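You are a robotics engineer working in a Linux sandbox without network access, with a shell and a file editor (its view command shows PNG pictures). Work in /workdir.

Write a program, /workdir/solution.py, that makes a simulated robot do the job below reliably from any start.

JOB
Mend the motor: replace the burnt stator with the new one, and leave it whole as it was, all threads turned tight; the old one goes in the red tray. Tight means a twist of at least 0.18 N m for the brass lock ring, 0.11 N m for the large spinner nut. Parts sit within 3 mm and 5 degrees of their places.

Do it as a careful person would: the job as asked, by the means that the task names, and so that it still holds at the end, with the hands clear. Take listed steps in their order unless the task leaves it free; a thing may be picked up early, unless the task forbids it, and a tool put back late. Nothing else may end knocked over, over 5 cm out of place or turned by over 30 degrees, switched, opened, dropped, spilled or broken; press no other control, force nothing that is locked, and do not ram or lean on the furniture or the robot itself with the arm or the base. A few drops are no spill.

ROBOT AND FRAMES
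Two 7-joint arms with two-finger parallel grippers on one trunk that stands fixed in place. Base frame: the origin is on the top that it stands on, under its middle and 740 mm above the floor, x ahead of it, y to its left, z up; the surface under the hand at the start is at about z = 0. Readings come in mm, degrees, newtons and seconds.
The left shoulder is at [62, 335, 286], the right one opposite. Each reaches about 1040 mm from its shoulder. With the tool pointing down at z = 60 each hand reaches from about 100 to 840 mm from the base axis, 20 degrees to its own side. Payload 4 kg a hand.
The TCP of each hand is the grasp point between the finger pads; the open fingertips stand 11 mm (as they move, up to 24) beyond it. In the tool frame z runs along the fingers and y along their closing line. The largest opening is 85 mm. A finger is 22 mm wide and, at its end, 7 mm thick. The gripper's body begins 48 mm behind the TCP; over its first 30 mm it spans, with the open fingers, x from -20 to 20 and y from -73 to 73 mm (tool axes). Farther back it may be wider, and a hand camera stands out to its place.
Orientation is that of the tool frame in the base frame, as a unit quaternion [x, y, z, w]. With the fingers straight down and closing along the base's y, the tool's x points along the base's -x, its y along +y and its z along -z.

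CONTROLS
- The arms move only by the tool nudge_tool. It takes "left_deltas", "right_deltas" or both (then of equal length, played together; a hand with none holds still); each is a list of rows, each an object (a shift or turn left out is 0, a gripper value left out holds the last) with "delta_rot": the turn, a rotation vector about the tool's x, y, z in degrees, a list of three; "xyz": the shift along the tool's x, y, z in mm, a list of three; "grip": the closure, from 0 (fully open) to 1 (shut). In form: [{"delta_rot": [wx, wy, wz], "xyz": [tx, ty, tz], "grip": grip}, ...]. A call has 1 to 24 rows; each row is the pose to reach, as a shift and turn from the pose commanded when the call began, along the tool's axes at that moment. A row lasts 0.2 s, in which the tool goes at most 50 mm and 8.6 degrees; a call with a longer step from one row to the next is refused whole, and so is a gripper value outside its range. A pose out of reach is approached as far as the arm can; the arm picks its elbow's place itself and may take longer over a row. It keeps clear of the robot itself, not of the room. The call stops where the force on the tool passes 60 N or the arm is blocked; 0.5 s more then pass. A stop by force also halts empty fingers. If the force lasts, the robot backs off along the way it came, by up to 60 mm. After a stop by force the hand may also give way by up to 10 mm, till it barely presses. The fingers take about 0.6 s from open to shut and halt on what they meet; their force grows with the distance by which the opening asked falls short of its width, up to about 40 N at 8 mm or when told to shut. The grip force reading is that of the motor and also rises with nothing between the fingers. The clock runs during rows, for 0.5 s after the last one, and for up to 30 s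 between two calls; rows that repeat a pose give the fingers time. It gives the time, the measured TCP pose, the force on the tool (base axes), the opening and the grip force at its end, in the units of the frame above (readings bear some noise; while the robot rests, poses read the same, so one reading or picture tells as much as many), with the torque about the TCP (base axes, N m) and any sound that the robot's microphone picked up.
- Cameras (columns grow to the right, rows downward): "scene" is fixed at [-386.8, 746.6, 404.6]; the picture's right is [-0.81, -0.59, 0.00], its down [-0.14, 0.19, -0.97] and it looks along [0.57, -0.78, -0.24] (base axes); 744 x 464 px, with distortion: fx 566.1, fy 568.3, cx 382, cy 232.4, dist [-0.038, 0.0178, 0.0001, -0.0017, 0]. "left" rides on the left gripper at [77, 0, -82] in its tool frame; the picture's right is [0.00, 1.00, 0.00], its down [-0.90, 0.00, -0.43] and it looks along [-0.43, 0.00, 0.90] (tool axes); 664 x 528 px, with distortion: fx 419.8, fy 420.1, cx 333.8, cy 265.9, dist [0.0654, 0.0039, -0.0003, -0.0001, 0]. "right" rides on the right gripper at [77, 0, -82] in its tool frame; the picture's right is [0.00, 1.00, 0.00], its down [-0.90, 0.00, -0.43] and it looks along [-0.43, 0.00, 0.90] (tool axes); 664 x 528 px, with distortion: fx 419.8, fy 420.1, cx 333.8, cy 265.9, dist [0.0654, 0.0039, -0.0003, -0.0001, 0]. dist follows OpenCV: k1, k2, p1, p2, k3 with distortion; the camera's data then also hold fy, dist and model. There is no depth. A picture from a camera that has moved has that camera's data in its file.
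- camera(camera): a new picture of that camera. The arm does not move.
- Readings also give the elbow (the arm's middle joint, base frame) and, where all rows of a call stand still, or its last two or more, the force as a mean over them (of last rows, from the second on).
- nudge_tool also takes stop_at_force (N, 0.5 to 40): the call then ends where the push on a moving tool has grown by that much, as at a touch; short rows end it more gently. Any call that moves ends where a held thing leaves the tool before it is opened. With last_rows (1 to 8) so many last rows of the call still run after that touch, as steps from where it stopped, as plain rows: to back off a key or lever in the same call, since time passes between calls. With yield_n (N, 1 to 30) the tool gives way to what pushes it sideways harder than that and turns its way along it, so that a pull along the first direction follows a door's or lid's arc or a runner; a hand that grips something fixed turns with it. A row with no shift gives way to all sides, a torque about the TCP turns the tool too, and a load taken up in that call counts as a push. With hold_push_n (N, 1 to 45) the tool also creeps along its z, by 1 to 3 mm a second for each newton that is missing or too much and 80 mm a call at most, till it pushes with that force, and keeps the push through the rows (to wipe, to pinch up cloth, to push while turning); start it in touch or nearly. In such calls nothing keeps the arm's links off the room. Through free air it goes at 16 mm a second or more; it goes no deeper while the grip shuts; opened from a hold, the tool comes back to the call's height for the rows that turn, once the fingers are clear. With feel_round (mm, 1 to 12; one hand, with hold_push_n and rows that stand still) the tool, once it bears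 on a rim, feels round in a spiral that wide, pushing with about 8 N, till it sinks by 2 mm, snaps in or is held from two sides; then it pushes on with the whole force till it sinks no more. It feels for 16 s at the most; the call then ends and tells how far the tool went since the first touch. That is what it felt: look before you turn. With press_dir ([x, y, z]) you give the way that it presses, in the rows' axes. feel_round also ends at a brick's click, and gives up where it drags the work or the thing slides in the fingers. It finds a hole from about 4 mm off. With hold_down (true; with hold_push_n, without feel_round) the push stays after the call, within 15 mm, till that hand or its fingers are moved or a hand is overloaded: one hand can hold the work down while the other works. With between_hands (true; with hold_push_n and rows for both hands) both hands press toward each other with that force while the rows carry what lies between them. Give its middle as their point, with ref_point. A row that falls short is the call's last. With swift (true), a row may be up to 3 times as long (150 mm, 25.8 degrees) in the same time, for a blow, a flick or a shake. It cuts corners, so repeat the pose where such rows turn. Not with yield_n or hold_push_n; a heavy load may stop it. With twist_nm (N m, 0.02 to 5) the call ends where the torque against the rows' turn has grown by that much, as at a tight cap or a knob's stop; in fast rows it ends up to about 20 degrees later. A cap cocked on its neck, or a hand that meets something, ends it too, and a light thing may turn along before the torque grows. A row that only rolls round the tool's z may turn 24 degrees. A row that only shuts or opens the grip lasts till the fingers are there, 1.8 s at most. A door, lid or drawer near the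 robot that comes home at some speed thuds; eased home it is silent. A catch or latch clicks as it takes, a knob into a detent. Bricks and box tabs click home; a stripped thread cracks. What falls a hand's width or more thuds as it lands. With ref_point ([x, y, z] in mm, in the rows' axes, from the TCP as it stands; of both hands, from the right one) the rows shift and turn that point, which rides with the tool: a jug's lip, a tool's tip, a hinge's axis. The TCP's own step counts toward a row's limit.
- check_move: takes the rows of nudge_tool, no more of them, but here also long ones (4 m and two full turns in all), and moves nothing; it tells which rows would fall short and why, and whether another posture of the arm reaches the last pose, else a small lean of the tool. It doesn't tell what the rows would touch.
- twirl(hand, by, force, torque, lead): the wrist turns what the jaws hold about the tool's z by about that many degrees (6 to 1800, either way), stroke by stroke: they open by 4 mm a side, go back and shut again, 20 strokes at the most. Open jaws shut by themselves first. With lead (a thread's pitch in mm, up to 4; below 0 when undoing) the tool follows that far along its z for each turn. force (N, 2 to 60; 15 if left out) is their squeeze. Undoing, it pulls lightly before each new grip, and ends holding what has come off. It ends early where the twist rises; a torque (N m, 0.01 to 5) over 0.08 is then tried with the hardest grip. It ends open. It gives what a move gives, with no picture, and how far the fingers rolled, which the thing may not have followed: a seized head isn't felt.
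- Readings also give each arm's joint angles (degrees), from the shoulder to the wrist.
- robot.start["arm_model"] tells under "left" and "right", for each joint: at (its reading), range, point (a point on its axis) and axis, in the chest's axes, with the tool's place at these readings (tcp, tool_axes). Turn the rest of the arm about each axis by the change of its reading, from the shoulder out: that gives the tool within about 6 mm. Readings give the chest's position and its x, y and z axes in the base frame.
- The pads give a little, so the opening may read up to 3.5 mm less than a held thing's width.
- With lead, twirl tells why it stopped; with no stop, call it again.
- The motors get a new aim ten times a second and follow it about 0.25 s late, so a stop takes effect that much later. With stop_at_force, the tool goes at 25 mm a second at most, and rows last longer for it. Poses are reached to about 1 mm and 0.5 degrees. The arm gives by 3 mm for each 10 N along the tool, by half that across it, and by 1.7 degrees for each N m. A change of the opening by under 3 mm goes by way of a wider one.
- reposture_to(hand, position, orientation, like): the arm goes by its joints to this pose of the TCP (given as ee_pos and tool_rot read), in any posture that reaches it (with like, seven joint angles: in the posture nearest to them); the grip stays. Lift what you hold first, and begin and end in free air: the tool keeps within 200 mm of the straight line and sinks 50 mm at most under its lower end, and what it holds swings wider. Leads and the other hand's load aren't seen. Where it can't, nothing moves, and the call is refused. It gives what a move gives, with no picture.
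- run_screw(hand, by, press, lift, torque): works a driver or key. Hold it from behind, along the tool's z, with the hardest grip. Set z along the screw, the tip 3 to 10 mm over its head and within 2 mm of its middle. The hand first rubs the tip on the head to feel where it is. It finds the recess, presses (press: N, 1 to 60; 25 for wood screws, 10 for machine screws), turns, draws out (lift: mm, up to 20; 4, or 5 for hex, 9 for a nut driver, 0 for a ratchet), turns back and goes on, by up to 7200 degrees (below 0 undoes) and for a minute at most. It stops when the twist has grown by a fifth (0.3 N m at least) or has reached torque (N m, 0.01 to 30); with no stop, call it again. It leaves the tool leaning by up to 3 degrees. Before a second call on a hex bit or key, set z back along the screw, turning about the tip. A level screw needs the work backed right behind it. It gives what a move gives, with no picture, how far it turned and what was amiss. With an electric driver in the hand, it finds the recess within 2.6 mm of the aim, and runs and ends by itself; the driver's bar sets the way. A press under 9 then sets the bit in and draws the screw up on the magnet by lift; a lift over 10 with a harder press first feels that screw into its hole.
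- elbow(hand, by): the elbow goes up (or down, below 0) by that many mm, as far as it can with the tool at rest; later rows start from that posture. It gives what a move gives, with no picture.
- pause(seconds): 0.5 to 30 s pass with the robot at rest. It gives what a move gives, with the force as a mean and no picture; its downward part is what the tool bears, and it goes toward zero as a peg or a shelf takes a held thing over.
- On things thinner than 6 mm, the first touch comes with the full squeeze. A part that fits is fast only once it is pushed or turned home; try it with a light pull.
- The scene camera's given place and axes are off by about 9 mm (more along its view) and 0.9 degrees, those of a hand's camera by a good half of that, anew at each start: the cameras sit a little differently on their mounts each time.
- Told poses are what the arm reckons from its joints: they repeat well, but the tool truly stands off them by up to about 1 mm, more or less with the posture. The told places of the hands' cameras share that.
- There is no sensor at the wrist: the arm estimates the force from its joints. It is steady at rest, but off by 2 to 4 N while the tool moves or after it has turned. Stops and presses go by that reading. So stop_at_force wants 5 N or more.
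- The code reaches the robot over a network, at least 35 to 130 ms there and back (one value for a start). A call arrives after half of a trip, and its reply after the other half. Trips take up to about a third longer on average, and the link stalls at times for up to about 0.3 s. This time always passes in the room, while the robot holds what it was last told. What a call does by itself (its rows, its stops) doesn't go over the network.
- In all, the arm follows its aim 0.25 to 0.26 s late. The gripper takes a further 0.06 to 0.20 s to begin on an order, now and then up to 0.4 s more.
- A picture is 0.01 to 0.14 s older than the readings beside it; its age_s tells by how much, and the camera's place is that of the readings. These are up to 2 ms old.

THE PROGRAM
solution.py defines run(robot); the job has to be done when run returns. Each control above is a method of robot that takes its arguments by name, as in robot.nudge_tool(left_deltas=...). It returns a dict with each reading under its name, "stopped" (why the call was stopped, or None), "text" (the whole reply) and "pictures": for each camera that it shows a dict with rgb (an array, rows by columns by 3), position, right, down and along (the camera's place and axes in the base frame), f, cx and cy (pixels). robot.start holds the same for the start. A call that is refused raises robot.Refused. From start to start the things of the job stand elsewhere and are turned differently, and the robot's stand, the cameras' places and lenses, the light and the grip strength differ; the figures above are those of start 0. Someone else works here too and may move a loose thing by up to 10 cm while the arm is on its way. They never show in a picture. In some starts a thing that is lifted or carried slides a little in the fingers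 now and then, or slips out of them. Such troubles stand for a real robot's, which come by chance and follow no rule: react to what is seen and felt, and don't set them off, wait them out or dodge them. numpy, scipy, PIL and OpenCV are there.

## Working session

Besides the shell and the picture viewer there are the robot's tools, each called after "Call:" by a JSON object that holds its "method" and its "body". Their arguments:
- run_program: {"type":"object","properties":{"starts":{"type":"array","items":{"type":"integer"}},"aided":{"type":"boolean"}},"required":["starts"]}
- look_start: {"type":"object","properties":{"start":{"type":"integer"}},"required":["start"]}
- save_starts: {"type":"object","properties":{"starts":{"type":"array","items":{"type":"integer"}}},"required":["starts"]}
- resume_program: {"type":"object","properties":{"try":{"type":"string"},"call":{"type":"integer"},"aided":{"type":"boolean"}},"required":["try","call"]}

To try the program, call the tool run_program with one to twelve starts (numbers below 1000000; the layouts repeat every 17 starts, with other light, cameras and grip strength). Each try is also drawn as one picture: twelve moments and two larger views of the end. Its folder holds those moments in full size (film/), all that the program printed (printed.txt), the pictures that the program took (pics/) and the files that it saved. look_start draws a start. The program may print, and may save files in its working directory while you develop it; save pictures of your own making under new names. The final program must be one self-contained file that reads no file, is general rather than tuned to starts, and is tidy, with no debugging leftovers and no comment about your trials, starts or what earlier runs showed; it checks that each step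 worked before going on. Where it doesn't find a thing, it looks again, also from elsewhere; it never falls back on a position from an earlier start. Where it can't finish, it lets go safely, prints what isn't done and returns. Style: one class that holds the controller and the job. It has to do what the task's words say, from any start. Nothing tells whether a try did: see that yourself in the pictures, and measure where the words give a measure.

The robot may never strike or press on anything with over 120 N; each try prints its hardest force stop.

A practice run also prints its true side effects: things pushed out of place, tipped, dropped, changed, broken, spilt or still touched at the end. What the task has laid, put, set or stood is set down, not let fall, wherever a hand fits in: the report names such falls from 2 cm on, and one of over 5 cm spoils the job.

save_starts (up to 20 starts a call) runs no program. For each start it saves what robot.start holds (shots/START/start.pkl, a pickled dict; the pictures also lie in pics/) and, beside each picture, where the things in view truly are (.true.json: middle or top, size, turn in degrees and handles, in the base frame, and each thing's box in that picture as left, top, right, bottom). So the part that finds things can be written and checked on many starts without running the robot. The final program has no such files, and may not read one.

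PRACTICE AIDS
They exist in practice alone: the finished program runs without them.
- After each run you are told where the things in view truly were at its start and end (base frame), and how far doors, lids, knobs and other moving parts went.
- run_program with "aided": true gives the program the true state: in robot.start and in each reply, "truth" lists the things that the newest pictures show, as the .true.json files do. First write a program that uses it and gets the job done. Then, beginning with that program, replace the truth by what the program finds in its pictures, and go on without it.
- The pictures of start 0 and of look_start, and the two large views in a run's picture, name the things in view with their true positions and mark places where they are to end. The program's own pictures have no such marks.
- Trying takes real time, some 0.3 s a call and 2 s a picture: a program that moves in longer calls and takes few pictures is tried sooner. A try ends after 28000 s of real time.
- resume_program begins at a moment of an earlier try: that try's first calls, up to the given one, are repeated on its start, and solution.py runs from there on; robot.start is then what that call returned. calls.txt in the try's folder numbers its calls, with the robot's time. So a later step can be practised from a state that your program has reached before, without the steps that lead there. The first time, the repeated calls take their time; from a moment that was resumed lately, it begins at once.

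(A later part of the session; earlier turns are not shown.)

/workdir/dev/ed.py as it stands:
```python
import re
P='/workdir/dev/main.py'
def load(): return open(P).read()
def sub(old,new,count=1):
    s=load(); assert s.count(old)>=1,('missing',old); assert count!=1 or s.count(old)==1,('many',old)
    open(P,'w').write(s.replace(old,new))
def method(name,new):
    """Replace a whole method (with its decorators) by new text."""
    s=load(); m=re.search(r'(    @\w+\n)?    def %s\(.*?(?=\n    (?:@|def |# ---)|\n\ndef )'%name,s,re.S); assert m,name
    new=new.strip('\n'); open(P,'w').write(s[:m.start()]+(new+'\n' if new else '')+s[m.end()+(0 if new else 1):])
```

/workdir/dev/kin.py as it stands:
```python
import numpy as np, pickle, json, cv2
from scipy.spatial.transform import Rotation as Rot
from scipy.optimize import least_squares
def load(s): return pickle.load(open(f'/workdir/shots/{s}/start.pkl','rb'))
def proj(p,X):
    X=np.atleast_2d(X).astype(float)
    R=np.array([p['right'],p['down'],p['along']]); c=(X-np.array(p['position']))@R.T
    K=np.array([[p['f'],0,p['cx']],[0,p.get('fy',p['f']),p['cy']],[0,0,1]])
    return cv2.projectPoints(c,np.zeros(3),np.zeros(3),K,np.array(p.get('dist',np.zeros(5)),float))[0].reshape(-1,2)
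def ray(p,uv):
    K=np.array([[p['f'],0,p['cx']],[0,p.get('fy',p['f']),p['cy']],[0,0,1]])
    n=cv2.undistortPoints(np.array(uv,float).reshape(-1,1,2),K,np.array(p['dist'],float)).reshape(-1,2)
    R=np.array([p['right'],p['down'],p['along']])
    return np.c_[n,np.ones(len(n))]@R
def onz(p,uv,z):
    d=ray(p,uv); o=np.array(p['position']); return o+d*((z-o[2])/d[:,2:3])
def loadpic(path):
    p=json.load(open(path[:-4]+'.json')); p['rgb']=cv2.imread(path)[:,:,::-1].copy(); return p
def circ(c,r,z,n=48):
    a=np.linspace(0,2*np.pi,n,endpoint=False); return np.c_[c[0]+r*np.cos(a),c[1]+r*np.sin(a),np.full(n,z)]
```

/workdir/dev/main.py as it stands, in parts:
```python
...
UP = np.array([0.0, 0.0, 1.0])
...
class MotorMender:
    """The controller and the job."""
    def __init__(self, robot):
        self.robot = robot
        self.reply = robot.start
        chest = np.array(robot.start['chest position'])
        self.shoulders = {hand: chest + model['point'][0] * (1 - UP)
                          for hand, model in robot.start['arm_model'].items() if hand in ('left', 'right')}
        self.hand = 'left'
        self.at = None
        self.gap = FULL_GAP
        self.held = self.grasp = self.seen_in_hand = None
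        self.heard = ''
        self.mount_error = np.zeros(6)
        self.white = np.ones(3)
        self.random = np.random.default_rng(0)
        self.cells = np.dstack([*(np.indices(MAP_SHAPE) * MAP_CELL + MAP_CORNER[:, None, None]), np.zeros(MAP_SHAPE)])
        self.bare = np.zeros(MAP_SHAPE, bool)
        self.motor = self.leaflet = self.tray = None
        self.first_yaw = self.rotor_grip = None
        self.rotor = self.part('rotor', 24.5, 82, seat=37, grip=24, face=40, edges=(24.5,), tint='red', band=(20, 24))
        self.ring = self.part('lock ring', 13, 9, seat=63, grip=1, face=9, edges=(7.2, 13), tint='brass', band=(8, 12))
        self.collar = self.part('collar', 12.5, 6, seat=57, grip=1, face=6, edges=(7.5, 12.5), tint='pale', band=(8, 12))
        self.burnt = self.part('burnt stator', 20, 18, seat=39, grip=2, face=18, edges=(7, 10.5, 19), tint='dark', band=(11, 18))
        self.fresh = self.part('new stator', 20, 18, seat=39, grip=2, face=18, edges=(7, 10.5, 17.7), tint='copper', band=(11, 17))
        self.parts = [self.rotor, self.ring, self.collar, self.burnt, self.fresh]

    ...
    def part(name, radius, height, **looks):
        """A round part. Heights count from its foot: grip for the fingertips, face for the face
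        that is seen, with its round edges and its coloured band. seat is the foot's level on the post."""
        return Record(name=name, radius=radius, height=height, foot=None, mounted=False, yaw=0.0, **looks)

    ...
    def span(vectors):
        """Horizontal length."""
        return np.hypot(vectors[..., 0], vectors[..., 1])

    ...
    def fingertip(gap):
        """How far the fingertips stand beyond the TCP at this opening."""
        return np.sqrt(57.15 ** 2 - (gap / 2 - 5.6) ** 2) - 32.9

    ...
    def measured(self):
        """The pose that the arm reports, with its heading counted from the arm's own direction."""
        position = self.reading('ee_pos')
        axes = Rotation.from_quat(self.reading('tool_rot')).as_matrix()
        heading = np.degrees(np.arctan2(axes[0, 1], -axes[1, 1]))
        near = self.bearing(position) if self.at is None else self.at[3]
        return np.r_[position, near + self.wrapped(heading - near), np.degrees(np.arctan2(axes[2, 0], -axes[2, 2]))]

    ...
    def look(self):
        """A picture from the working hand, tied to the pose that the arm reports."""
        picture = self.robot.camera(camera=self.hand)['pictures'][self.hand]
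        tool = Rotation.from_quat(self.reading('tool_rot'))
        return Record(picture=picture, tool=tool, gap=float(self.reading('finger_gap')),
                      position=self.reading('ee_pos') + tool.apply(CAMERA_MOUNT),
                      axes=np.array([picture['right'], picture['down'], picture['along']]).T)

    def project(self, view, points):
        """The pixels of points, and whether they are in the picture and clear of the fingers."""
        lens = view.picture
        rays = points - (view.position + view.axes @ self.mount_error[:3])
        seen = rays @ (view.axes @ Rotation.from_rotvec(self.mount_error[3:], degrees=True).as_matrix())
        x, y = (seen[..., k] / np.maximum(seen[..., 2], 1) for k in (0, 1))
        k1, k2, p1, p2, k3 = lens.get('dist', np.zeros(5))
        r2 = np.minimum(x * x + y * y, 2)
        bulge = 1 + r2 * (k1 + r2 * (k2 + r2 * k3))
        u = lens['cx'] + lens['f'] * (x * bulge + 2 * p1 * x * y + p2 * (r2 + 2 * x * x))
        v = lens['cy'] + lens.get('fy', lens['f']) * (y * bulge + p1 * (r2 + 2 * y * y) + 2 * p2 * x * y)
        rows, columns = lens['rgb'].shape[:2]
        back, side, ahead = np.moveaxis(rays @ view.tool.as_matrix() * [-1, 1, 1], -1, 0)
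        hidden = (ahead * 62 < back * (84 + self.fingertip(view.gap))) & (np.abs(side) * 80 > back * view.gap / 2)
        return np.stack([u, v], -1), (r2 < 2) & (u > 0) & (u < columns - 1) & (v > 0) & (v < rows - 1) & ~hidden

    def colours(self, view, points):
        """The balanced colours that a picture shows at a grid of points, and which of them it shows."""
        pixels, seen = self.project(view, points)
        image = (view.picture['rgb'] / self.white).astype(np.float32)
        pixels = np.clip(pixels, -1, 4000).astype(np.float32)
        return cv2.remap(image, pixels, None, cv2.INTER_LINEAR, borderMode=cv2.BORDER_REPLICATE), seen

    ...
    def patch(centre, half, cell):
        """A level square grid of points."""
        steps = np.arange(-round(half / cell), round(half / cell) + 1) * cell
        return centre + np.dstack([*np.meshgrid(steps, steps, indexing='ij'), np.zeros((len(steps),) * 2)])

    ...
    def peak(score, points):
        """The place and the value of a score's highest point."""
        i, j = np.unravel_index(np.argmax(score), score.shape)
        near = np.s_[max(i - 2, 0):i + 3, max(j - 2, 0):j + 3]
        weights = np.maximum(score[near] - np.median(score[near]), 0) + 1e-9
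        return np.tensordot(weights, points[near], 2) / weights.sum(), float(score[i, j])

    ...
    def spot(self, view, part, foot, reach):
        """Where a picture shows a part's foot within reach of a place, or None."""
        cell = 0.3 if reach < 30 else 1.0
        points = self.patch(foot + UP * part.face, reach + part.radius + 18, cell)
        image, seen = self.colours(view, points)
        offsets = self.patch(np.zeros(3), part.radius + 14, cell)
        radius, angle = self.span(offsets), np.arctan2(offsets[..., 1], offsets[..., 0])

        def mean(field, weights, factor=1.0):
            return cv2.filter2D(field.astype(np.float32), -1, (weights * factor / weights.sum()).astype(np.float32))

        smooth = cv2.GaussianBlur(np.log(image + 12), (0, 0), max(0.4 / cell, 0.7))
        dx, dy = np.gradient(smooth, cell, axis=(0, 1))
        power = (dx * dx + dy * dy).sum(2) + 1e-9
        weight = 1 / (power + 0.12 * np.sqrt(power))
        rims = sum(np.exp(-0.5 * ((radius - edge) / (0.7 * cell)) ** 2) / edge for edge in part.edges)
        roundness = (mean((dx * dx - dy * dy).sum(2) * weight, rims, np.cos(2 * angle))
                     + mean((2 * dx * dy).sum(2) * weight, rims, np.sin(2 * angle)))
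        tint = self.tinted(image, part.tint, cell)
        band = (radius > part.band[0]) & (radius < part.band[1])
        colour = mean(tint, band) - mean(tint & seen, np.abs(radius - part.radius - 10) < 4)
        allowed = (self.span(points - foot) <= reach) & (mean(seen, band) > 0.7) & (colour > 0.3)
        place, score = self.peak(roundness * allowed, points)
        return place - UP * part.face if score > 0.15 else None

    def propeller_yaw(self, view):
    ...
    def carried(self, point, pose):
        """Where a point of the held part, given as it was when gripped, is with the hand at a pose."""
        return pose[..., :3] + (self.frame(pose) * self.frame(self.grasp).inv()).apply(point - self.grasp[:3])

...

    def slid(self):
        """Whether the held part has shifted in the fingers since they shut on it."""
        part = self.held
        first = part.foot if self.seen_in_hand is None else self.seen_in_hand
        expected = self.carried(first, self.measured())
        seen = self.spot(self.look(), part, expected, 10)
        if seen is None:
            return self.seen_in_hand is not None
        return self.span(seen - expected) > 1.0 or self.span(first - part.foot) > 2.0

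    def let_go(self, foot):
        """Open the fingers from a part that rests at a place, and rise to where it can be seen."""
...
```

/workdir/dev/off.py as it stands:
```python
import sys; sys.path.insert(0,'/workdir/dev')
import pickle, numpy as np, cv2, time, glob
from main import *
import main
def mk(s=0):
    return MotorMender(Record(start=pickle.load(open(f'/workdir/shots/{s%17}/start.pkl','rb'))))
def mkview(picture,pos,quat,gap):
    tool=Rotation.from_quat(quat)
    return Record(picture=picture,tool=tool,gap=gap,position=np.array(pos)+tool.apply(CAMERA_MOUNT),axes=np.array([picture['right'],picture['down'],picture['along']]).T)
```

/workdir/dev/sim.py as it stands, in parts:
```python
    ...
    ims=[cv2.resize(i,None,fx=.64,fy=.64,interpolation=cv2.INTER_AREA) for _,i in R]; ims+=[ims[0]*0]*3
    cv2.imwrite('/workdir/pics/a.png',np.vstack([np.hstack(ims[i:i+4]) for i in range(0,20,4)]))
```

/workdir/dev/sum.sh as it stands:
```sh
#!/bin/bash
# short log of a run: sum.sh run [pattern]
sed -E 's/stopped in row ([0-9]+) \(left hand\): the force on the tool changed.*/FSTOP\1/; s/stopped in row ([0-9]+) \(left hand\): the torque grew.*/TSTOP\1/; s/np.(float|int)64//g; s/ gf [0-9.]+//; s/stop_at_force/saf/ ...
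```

```bash
cd /workdir; dev/sum.sh 021_start13 | awk '/transfer collar/{n++} n>=2{print}' | sed -E 's/ F \[[^]]*\] Tz [-0-9.]+//' | cut -c1-250 | head -30; for s in 1 14 16; do dev/sum.sh 021_start$s | sed -n '/> tighten_ring/,/> transfer rotor/p' | tail -22 | sed -E 's/ q \[[^]]*\]//; s/nudge l//' | cut -c1-150; done
```

```text
> transfer collar f
> pick_loose collar
> best_pose    
< best_pose [ 261.1  170.5   24.8 -148.4    0. ]
138 nudge l 1  t 288.5 [59.1, -103.7, 148.8] az -90.2 gap 39.6 q [80, 35, -16, 92, 9, 65, -8]
139 nudge l 10  t 291.3 [142.9, 45.3, 129.9] az -141.6 gap 39.6 q [56, 19, -29, 126, 21, 42, 43]
140 nudge l 8  t 293.6 [261.1, 170.2, 110.2] az -148.5 gap 39.6 q [10, 18, -34, 136, 19, 31, 89]
141 camera pic 22
   SPOT collar pic 22 exp [261.1 170.5   0. ] reach 14 d [-0.2  0.3] true ([262.0, 171.0, 3.0], 0.0, 'tilt', 0, 'yaw', 0.0)
142 nudge l 7  t 295.8 [260.4, 170.5, 35.2] az -148.4 gap 39.6 q [27, 30, -15, 141, 36, 13, 73]
143 nudge l 6 {'saf': 12} t 297.6 [260.4, 170.5, 24.8] az -148.4 gap 39.6 q [30, 32, -11, 141, 38, 10, 71]
144 nudge l 1  t 298.8 [260.4, 170.5, 24.7] az -148.4 gap 24.4 q [30, 32, -11, 141, 38, 10, 71]
145 camera pic 23
   SPOT collar pic 23 exp [260.9 170.8   0. ] reach 8 d [-0.3 -3.8] true ([262.0, 172.0, 4.0], 1.0, 'tilt', 3, 'yaw', 2.0)
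146 nudge l 4  t 300.3 [260.1, 170.7, 47.2] az -148.4 gap 24.4 q [24, 28, -19, 140, 34, 16, 74]
< pick_loose True
> put_on_post
> best_pose    
< best_pose [  59.3 -100.2   81.7  -90.1    0. ]
147 nudge l 17  t 304.8 [136.3, 11.9, 114.5] az -93.2 gap 24.4 q [58, 22, -23, 124, 14, 37, 2]
148 nudge l 10  t 307.4 [59.2, -100.5, 105.7] az -89.9 gap 24.4 q [76, 33, -20, 106, 16, 44, -14]
> slid
149 camera pic 24
   SPOT collar pic 24 exp [  62.3 -102.2   81. ] reach 10 d None true ([60.0, -100.0, 85.0], 81.0, 'tilt', 3, 'yaw', 61.0)
< slid True
> put_aside
> best_pose   
< best_pose [262.6 170.   24.7  -0.1   0. ]
150 nudge l 18  t 312.3 [164.6, 71.8, 126.5] az 23.9 gap 24.4 q [76, 14, 10, 132, -4, 35, -87]
151 nudge l 13  t 315.5 [262.4, 170.4, 47.5] az -0.1 gap 24.4 q [41, 26, 4, 141, -8, 13, -30]
206  1  t 384.3 [160.5, -99.6, 87.6] az -131.8 F [2.0, 1.8, 1.8] Tz -0.02 gap 40.3
207  8  t 387.0 [160.1, -100.4, 88.5] az -11.9 F [-0.7, 0.6, 1.0] Tz -0.08 gap 40.3
208  1  t 388.3 [160.2, -100.0, 88.7] az -11.8 F [0.1, 3.3, 0.6] Tz -0.09 gap 25.6
209  22 {'twist_nm': 0.25} t 394.5 [160.0, -100.1, 88.4] az -131.7 F [1.1, 3.8, 4.4] Tz 0.2 gap 25.6
210  1  t 395.9 [160.0, -100.2, 88.3] az -131.8 F [1.3, 1.4, -0.2] Tz 0.09 gap 40.3
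211  8  t 398.6 [160.6, -100.1, 87.2] az -11.8 F [-1.5, -1.5, -0.3] Tz -0.03 gap 40.3
212  1  t 399.9 [160.6, -100.3, 88.2] az -11.8 F [-1.6, -0.3, 1.0] Tz -0.08 gap 25.6
213  22 {'twist_nm': 0.25} t 401.7 [161.2, -100.7, 87.9] az -27.7 F [2.3, 0.3, -0.2] Tz 0.01 gap 24.0 TSTOP4
> twist_held lock ring 
214  6  t 403.5 [161.1, -100.8, 87.8] az -35.4 F [1.8, 0.8, 1.3] Tz 0.25 gap 24.0
215  1  t 404.5 [161.1, -100.8, 87.8] az -35.4 F [2.7, 0.9, 1.2] Tz 0.12 gap 40.3
< twist_held 0.13
216  2  t 405.5 [160.2, -99.8, 87.8] az -35.4 F [1.7, 0.6, 1.2] Tz 0.09 gap 40.3
217  1  t 406.5 [160.2, -99.9, 87.8] az -35.4 F [1.8, 0.5, 1.3] Tz 0.11 gap 24.0
218  18 {'twist_nm': 0.25} t 407.6 [160.2, -99.9, 87.8] az -41.6 F [-1.1, 0.1, -2.2] Tz -0.17 gap 24.0 TSTOP3
> twist_held lock ring 
219  6  t 409.4 [160.2, -100.0, 87.8] az -48.7 F [1.5, -0.3, -3.0] Tz 0.4 gap 24.0
220  1  t 410.6 [160.2, -99.9, 87.7] az -49.3 F [1.0, -0.6, -2.7] Tz 0.11 gap 40.3
< twist_held 0.29000000000000004
221  2  t 411.6 [160.2, -100.0, 87.8] az -49.3 F [1.1, -0.7, -2.8] Tz 0.07 gap 40.3
222  7  t 413.6 [160.3, -99.8, 172.7] az -49.3 F [-2.4, -0.2, -1.9] Tz 0.04 gap 40.3
> transfer rotor f
194  1  t 365.2 [160.5, -200.6, 87.2] az -109.3 F [3.9, -0.2, 0.1] Tz 0.09 gap 40.0
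195  8  t 367.9 [159.8, -200.4, 87.7] az 10.7 F [0.9, -1.0, -1.6] Tz 0.03 gap 40.0
196  1  t 369.2 [160.1, -199.9, 87.7] az 10.7 F [0.4, 1.0, -1.0] Tz 0.02 gap 25.7
197  22 {'twist_nm': 0.25} t 375.6 [160.2, -199.7, 87.3] az -109.3 F [1.6, 4.0, 1.5] Tz 0.02 gap 25.7
198  1  t 376.6 [160.3, -200.8, 86.7] az -109.3 F [3.5, 0.8, 1.1] Tz 0.14 gap 40.5
199  8  t 379.4 [160.3, -200.5, 87.8] az 10.6 F [0.1, 0.0, 1.4] Tz 0.05 gap 40.5
200  1  t 380.7 [160.1, -200.0, 87.9] az 10.6 F [0.5, 2.5, 2.4] Tz 0.07 gap 25.7
201  22 {'twist_nm': 0.25} t 382.9 [160.5, -200.0, 87.5] az -15.7 F [-1.3, 1.2, -0.6] Tz -0.17 gap 24.0 TSTOP7
> twist_held lock ring 
202  6  t 384.8 [160.6, -200.1, 87.4] az -23.0 F [-1.6, -0.8, 0.7] Tz 0.07 gap 24.0
203  1  t 385.8 [160.6, -200.1, 87.5] az -23.4 F [-0.9, -0.2, 0.0] Tz -0.01 gap 40.0
< twist_held 0.08
204  2  t 386.8 [160.6, -200.6, 87.3] az -23.4 F [-0.9, -0.3, -0.3] Tz -0.02 gap 40.0
205  1  t 388.1 [160.8, -200.1, 87.6] az -23.4 F [-0.9, 1.9, 0.0] Tz -0.02 gap 24.0
206  16 {'twist_nm': 0.25} t 389.1 [160.9, -200.2, 87.6] az -25.4 F [1.5, 0.6, 0.0] Tz -0.27 gap 24.0 TSTOP2
> twist_held lock ring 
207  6  t 390.9 [160.8, -200.1, 87.5] az -32.2 F [0.1, 0.7, 0.1] Tz 0.12 gap 24.0
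208  1  t 391.9 [160.8, -200.2, 87.5] az -33.1 F [0.6, -0.6, -0.5] Tz -0.17 gap 40.5
< twist_held 0.29000000000000004
209  2  t 393.0 [160.8, -200.2, 87.5] az -33.1 F [0.6, -0.7, -0.5] Tz -0.17 gap 40.5
210  7  t 395.0 [160.3, -200.2, 173.2] az -33.1 F [1.1, 0.6, -0.8] Tz -0.15 gap 40.5
> transfer rotor f
265  1  t 452.4 [110.2, 49.9, 86.9] az 0.2 F [0.8, 1.8, -1.3] Tz 0.19 gap 40.0
266  5  t 454.1 [110.7, 50.0, 87.9] az 70.0 F [0.0, 0.4, -1.5] Tz -0.01 gap 40.0
267  1  t 454.9 [110.2, 50.2, 88.0] az 70.0 F [-2.3, 1.1, -1.0] Tz -0.05 gap 25.9
268  13 {'twist_nm': 0.25} t 458.2 [110.4, 50.0, 87.8] az 20.3 F [-0.6, 0.7, 0.7] Tz 0.04 gap 25.9 TSTOP10
> twist_held lock ring 
269  6  t 460.2 [110.4, 50.0, 87.8] az 12.4 F [1.2, 0.4, 0.8] Tz 0.16 gap 25.9
270  1  t 461.4 [110.4, 50.0, 87.8] az 12.4 F [1.3, 0.4, 1.0] Tz 0.13 gap 39.7
< twist_held 0.03
271  4  t 462.8 [110.6, 49.6, 87.7] az 70.0 F [0.6, 0.5, 0.4] Tz 0.19 gap 39.7
272  1  t 464.0 [110.0, 49.9, 87.8] az 70.0 F [-1.8, 0.2, 0.0] Tz 0.16 gap 24.0
273  13 {'twist_nm': 0.25} t 467.9 [110.0, 50.0, 87.6] az 0.3 F [-0.1, 0.9, 4.5] Tz -0.08 gap 24.0
274  1  t 468.9 [110.1, 49.8, 86.7] az 0.3 F [0.4, 0.5, 0.4] Tz -0.1 gap 40.0
275  5  t 470.6 [110.4, 49.9, 87.5] az 70.0 F [-0.6, 0.5, 1.2] Tz 0.08 gap 40.0
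276  1  t 471.8 [110.2, 50.0, 87.5] az 70.0 F [-2.1, 0.2, 1.2] Tz 0.09 gap 25.9
277  13 {'twist_nm': 0.25} t 474.1 [110.3, 50.1, 87.1] az 40.7 F [0.8, -0.1, 0.1] Tz -0.44 gap 24.0 TSTOP7
> twist_held lock ring 
278  6  t 475.8 [110.5, 50.2, 87.1] az 33.8 F [-0.5, 0.3, 0.8] Tz 0.34 gap 24.0
279  1  t 476.8 [110.4, 50.2, 87.0] az 33.0 F [0.5, 0.5, -0.6] Tz -0.03 gap 40.0
< twist_held 0.37
280  2  t 477.7 [110.5, 49.9, 88.1] az 33.0 F [0.7, 0.6, -1.5] Tz -0.01 gap 40.0
281  7  t 479.8 [110.5, 49.9, 172.7] az 33.2 F [1.4, -0.9, -0.9] Tz -0.25 gap 40.0
> transfer rotor f
```

```bash
cd /workdir; cat > dev/replay.py <<'E'
from off import *
from kin import loadpic
np.set_printoptions(precision=1,suppress=True,linewidth=220)
def load_run(name):
    L=pickle.load(open(f'/workdir/runs/{name}/log.pkl','rb')); m=mk(int(name.split('start')[1]))
    for k,v in L['state'].items(): setattr(m,k,v)
    files=sorted(f for f in glob.glob(f'/workdir/runs/{name}/pics/*.png') if '/000_' not in f)
    def view(i):
        v=dict(L['views'][i]); v['picture']=dict(v['picture'],rgb=cv2.imread(files[i])[:,:,::-1].copy()); return Record(**v)
    return m,L,view
def part_of(m,n): return next(p for p in m.parts if p.name==n)
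def crop(m,v,c,half=25,cell=.25,mark=None,r=None,text=''):
    im=m.colours(v,m.patch(c,half,cell))[0]; im=(255*np.clip(im/220,0,1)**.7).astype(np.uint8)[:,:,::-1].copy()
    if mark is not None:
        o=(mark-c)[:2]/cell+half/cell
        for a in np.arange(0,6.28,.3): cv2.circle(im,(int(o[1]+r/cell*np.cos(a)),int(o[0]+r/cell*np.sin(a))),1,(0,0,255),-1)
    cv2.putText(im,text,(2,12),0,.4,(0,255,255),1); return im
def sheet(ims,cols=6,out='/workdir/pics/a.png'):
    ims=list(ims)+[ims[0]*0]*(-len(ims)%cols); cv2.imwrite(out,np.vstack([np.hstack(ims[i:i+cols]) for i in range(0,len(ims),cols)]))
E
cd dev; python3 - <<'E'
from replay import *
import os
ims=[]
for d in sorted(glob.glob('/workdir/runs/021_*')):
    n=os.path.basename(d); m,L,view=load_run(n); k=0
    for i,name,foot,reach,r,t,held in L['spots']:
        if held and name=='collar' and foot[2]!=57 and k<(8 if n.endswith('13') else 2):
            p=part_of(m,name); k+=1
            ims.append(crop(m,view(i),foot+UP*p.face,mark=r,r=p.radius,text=f'{n[4:]} {i}'))
sheet(ims)
E
```

```text
(no output)
```

View /workdir/pics/a.png

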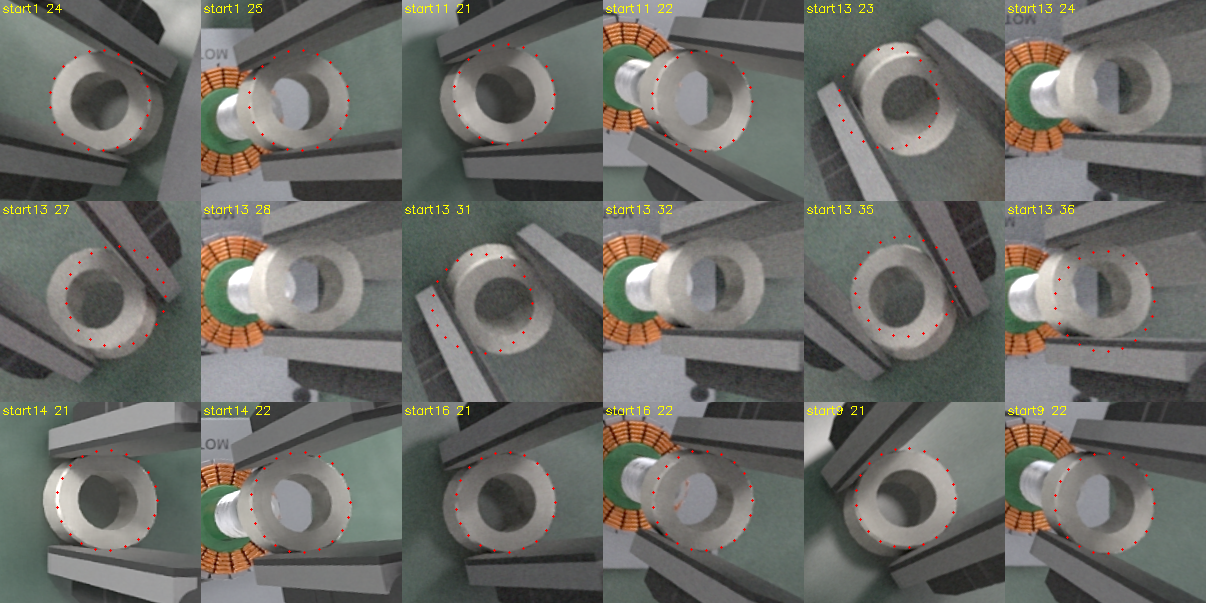

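```bash
cd /workdir; python3 - <<'E'
import sys; sys.path.insert(0,'/workdir/dev')
from ed import *
sub("""        allowed = (self.span(points - foot) <= reach) & (mean(seen, band) > 0.7) & (colour > 0.3)
        place, score = self.peak(roundness * allowed, points)
        return place - UP * part.face if score > 0.15 else None
""","""        likely = ((roundness == ndimage.maximum_filter(roundness, int(4 / cell))) & (self.span(points - foot) <= reach)
                  & (mean(seen, band) > 0.7) & ((colour > 0.3) | (part is self.held)))
        place, score = self.peak(roundness * ndimage.maximum_filter(likely, 5), points)
        return place - UP * part.face if score > 0.15 else None
""")
E
cat > dev/t6.py <<'E'
import sys,os,re
sys.path.insert(0,'/workdir/dev')
import main,inspect,textwrap
src=textwrap.dedent(inspect.getsource(main.MotorMender.spot)).replace("    return place - UP","    self.dbg=(roundness,colour,points,score)\n    return place - UP")
exec(src,vars(main)); main.MotorMender.spot=main.spot
from replay import *
from collections import defaultdict
R=defaultdict(list); N=defaultdict(list)
for d in sorted(sum([glob.glob(f'/workdir/runs/{p}_*') for p in sys.argv[1:]],[])):
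    n=os.path.basename(d); m,L,view=load_run(n)
    for i,name,foot,reach,r,t,held in L['spots']:
        if reach>30 or t is None or t['tilt']>20: continue
        p=part_of(m,name); m.held=p if held else None; v=view(i)
        q=m.spot(v,p,foot,reach); ro,co,pts,sc=m.dbg
        c=np.array(t['centre']); near=m.span(pts-c)<2
        if not near.any(): continue
        k=np.argmax(np.where(near,ro,-1)); other=ro[(m.span(pts-c)>3)&(m.span(pts-foot)<max(reach,6))].max()
        e=99 if q is None else m.span(q-c)
        key=(name,'held' if held else 'post' if reach==3 else 'loose')
        R[key].append((e,ro.ravel()[k],co.ravel()[k],other))
        if e>1.8: print(n,i,key,'err %.1f'%e,'round %.2f col %.2f other %.2f'%R[key][-1][1:])
        if reach==3:
            nxt={'new stator':m.collar,'collar':m.ring,'lock ring':m.rotor}.get(name)
            if nxt:
                q=m.spot(v,nxt,m.motor.centre+UP*nxt.seat,3); ro,co,pts,sc=m.dbg; near=m.span(pts-c)<3
                N[nxt.name].append((q is not None,ro[near].max(),co[near].max()))
np.set_printoptions(precision=2)
for k,v in sorted(R.items()):
    v=np.array(v); print(k,len(v),'err',np.percentile(v[:,0],[50,100]),'round',np.percentile(v[:,1],[0,50]),'col',np.percentile(v[:,2],[0,50]),'other',v[:,3].max().round(2),'margin',(v[:,1]-v[:,3]).min().round(2))
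for k,v in N.items(): print('absent',k,len(v),'false',sum(x[0] for x in v),np.array(v).max(0)[1:])
E
python3 dev/t6.py 012 016 021
```

```text
012_start0 11 ('collar', 'held') err 5.5 round 0.30 col 0.41 other 0.32
016_start1 12 ('collar', 'held') err 3.0 round 0.30 col 0.40 other 0.31
016_start6 12 ('collar', 'held') err 6.0 round 0.33 col 0.38 other 0.33
016_start6 22 ('collar', 'held') err 1.8 round 0.57 col 0.72 other 0.33
016_start9 12 ('collar', 'held') err 3.6 round 0.27 col 0.43 other 0.30
016_start9 21 ('collar', 'held') err 1.8 round 0.67 col 0.73 other 0.45
021_start1 13 ('burnt stator', 'held') err 1.8 round 0.37 col 0.73 other 0.20
021_start13 7 ('rotor', 'held') err 2.0 round 0.35 col 0.65 other 0.26
021_start13 9 ('lock ring', 'held') err 7.2 round 0.79 col 1.00 other 0.39
021_start13 11 ('collar', 'held') err 5.4 round 0.28 col 0.32 other 0.25
021_start13 23 ('collar', 'held') err 5.5 round 0.64 col 0.66 other 0.40
021_start13 24 ('collar', 'held') err 99.0 round 0.48 col 0.54 other 0.43
021_start13 27 ('collar', 'held') err 6.3 round 0.68 col 0.77 other 0.43
021_start13 28 ('collar', 'held') err 99.0 round 0.49 col 0.54 other 0.28
021_start13 31 ('collar', 'held') err 99.0 round 0.62 col 0.68 other 0.34
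021_start13 32 ('collar', 'held') err 99.0 round 0.51 col 0.49 other 0.32
021_start13 35 ('collar', 'held') err 99.0 round 0.65 col 0.88 other 0.56
021_start13 36 ('collar', 'held') err 99.0 round 0.39 col 0.55 other 0.43
021_start13 39 ('collar', 'held') err 7.1 round 0.72 col 0.84 other 0.50
021_start13 40 ('collar', 'held') err 99.0 round 0.49 col 0.56 other 0.36
021_start13 43 ('collar', 'held') err 99.0 round 0.74 col 0.77 other 0.38
021_start13 44 ('collar', 'held') err 99.0 round 0.56 col 0.48 other 0.31
021_start13 47 ('collar', 'held') err 99.0 round 0.75 col 0.78 other 0.33
021_start13 48 ('collar', 'held') err 99.0 round 0.51 col 0.51 other 0.28
021_start13 51 ('collar', 'held') err 6.1 round 0.78 col 0.82 other 0.37
021_start13 52 ('collar', 'held') err 99.0 round 0.55 col 0.52 other 0.28
021_start14 18 ('new stator', 'held') err 1.9 round 0.66 col 0.92 other 0.42
021_start9 11 ('collar', 'held') err 3.5 round 0.28 col 0.45 other 0.29
('burnt stator', 'held') 12 err [0.99 1.81] round [0.31 0.36] col [0.71 0.74] other 0.27 margin 0.15
('burnt stator', 'loose') 12 err [0.51 1.43] round [0.65 0.72] col [0.91 1.  ] other 0.46 margin 0.25
('collar', 'held') 44 err [ 2.4 99. ] round [0.26 0.51] col [0.32 0.55] other 0.56 margin -0.04
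('collar', 'loose') 46 err [0.66 1.22] round [0.84 0.88] col [0.91 0.99] other 0.55 margin 0.29
('collar', 'post') 8 err [0.8  1.19] round [0.62 0.64] col [0.69 0.76] other 0.45 margin 0.18
('lock ring', 'held') 28 err [0.52 7.2 ] round [0.7  0.77] col [1. 1.] other 0.45 margin 0.27
('lock ring', 'loose') 20 err [0.59 1.01] round [0.87 0.88] col [1. 1.] other 0.48 margin 0.4
('lock ring', 'post') 8 err [0.46 1.  ] round [0.78 0.79] col [1. 1.] other 0.57 margin 0.25
('new stator', 'held') 22 err [0.82 1.91] round [0.64 0.7 ] col [0.89 0.96] other 0.42 margin 0.24
('new stator', 'loose') 27 err [0.87 1.6 ] round [0.62 0.7 ] col [0.91 0.95] other 0.49 margin 0.14
('new stator', 'post') 10 err [0.59 1.32] round [0.4  0.44] col [0.8  0.85] other 0.38 margin 0.07
('rotor', 'held') 28 err [0.64 1.97] round [0.35 0.39] col [0.57 0.62] other 0.34 margin 0.1
('rotor', 'loose') 30 err [0.65 1.68] round [0.44 0.52] col [0.66 0.67] other 0.37 margin 0.1
('rotor', 'post') 7 err [0.39 0.86] round [0.5  0.54] col [0.66 0.67] other 0.32 margin 0.19
absent collar 10 false 0 [0.46 0.27]
absent lock ring 8 false 0 [0.5 0. ]
absent rotor 8 false 0 [ 0.22 -0.  ]
```

```bash
cd /workdir; python3 - <<'E'
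import sys; sys.path.insert(0,'/workdir/dev')
from ed import *
sub("""        hidden = (ahead * 62 < back * (84 + self.fingertip(view.gap))) & (np.abs(side) * 80 > back * view.gap / 2)
""","""        hidden = ((ahead * 62 < back * (84 + self.fingertip(view.gap)))
                  & (np.abs(side * 80 + back * self.mount_error[0]) > back * view.gap / 2))
""")
sub("""        likely = ((roundness == ndimage.maximum_filter(roundness, int(4 / cell))) & (self.span(points - foot) <= reach)
                  & (mean(seen, band) > 0.7) & ((colour > 0.3) | (part is self.held)))
""","""        likely = (roundness == ndimage.maximum_filter(roundness, int(3 / cell) | 1)) & (self.span(points - foot) <= reach)
        if part is not self.held:
            likely &= (mean(seen, band) > 0.7) & (colour > 0.3)
""")
E
python3 dev/t6.py 012 016 021; python3 - <<'E'
import pickle,glob,numpy as np
np.set_printoptions(precision=1,suppress=True)
for f in sorted(glob.glob('/workdir/runs/021*/log.pkl')): print(f,pickle.load(open(f,'rb'))['state']['mount_error'])
E
```

```text
012_start0 11 ('collar', 'held') err 5.5 round 0.30 col 0.41 other 0.32
016_start1 12 ('collar', 'held') err 3.0 round 0.30 col 0.39 other 0.31
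016_start6 12 ('collar', 'held') err 6.0 round 0.33 col 0.38 other 0.33
016_start6 22 ('collar', 'held') err 1.8 round 0.57 col 0.72 other 0.33
016_start9 12 ('collar', 'held') err 3.6 round 0.27 col 0.43 other 0.30
016_start9 21 ('collar', 'held') err 1.8 round 0.67 col 0.73 other 0.45
021_start1 13 ('burnt stator', 'held') err 1.8 round 0.37 col 0.74 other 0.20
021_start13 7 ('rotor', 'held') err 2.0 round 0.35 col 0.65 other 0.26
021_start13 11 ('collar', 'held') err 1.9 round 0.28 col 0.42 other 0.25
021_start13 24 ('collar', 'held') err 2.4 round 0.48 col 0.61 other 0.43
021_start13 27 ('collar', 'held') err 2.0 round 0.68 col 0.77 other 0.43
021_start13 32 ('collar', 'held') err 1.8 round 0.51 col 0.57 other 0.32
021_start13 35 ('collar', 'held') err 2.3 round 0.65 col 0.89 other 0.56
021_start13 36 ('collar', 'held') err 2.7 round 0.39 col 0.63 other 0.43
021_start13 39 ('collar', 'held') err 2.0 round 0.72 col 0.84 other 0.50
021_start13 40 ('collar', 'held') err 2.1 round 0.49 col 0.65 other 0.36
021_start14 18 ('new stator', 'held') err 1.9 round 0.66 col 0.92 other 0.42
021_start9 11 ('collar', 'held') err 3.5 round 0.28 col 0.45 other 0.29
('burnt stator', 'held') 12 err [0.99 1.81] round [0.31 0.36] col [0.7  0.75] other 0.27 margin 0.15
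('burnt stator', 'loose') 12 err [0.51 1.43] round [0.65 0.72] col [0.91 1.  ] other 0.46 margin 0.25
('collar', 'held') 44 err [1.37 5.98] round [0.26 0.51] col [0.33 0.61] other 0.56 margin -0.04
('collar', 'loose') 46 err [0.66 1.22] round [0.84 0.88] col [0.91 0.99] other 0.55 margin 0.29
('collar', 'post') 8 err [0.8  1.19] round [0.62 0.64] col [0.69 0.76] other 0.45 margin 0.18
('lock ring', 'held') 28 err [0.52 1.26] round [0.7  0.77] col [1. 1.] other 0.45 margin 0.27
('lock ring', 'loose') 20 err [0.59 1.01] round [0.87 0.88] col [1. 1.] other 0.48 margin 0.4
('lock ring', 'post') 8 err [0.46 1.  ] round [0.78 0.79] col [1. 1.] other 0.57 margin 0.25
('new stator', 'held') 22 err [0.82 1.91] round [0.64 0.7 ] col [0.89 0.96] other 0.42 margin 0.24
('new stator', 'loose') 27 err [0.87 1.6 ] round [0.62 0.7 ] col [0.91 0.95] other 0.49 margin 0.14
('new stator', 'post') 10 err [0.59 1.32] round [0.4  0.44] col [0.8  0.85] other 0.38 margin 0.07
('rotor', 'held') 28 err [0.64 1.97] round [0.35 0.39] col [0.57 0.62] other 0.34 margin 0.1
('rotor', 'loose') 30 err [0.65 1.68] round [0.44 0.52] col [0.66 0.67] other 0.37 margin 0.1
('rotor', 'post') 7 err [0.39 0.86] round [0.5  0.54] col [0.66 0.67] other 0.32 margin 0.19
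absent collar 10 false 0 [0.46 0.27]
absent lock ring 8 false 0 [0.5 0. ]
absent rotor 8 false 0 [ 0.22 -0.  ]
/workdir/runs/021_start1/log.pkl [-3.7 -3.   3.9 -0.2 -0.1  0. ]
/workdir/runs/021_start11/log.pkl [-0.8 -3.6  3.7  0.2 -0.3  0.1]
/workdir/runs/021_start13/log.pkl [-9.1 -4.   0.8  0.3  0.   0.4]
/workdir/runs/021_start14/log.pkl [-1.4  0.9  1.1 -0.1  0.1 -0. ]
/workdir/runs/021_start16/log.pkl [-1.   0.6  2.8  0.2  0.3  0.1]
/workdir/runs/021_start9/log.pkl [-0.5 -4.2  6.4  0.2  0.8  0.3]
```

```bash
cd /workdir; python3 - <<'E'
import sys; sys.path.insert(0,'/workdir/dev')
from ed import *
method('slid','''
    def slid(self):
        """Whether the held part has shifted in the fingers since they shut on it; less strict after each new grip."""
        part = self.held
        first = part.foot if self.seen_in_hand is None else self.seen_in_hand
        expected = self.carried(first, self.measured())
        seen = self.spot(self.look(), part, expected, 10)
        shift = 10 if seen is None else max(self.span(seen - expected), self.span(first - part.foot) / 2)
        part.fittings += 1
        return shift > 1.3 * part.fittings
''')
sub("foot=None, mounted=False, yaw=0.0, **looks)","foot=None, mounted=False, yaw=0.0, fittings=0, **looks)")
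E
cat dev/main.py dev/wrap.py > solution.py
```

```text
(no output)
```

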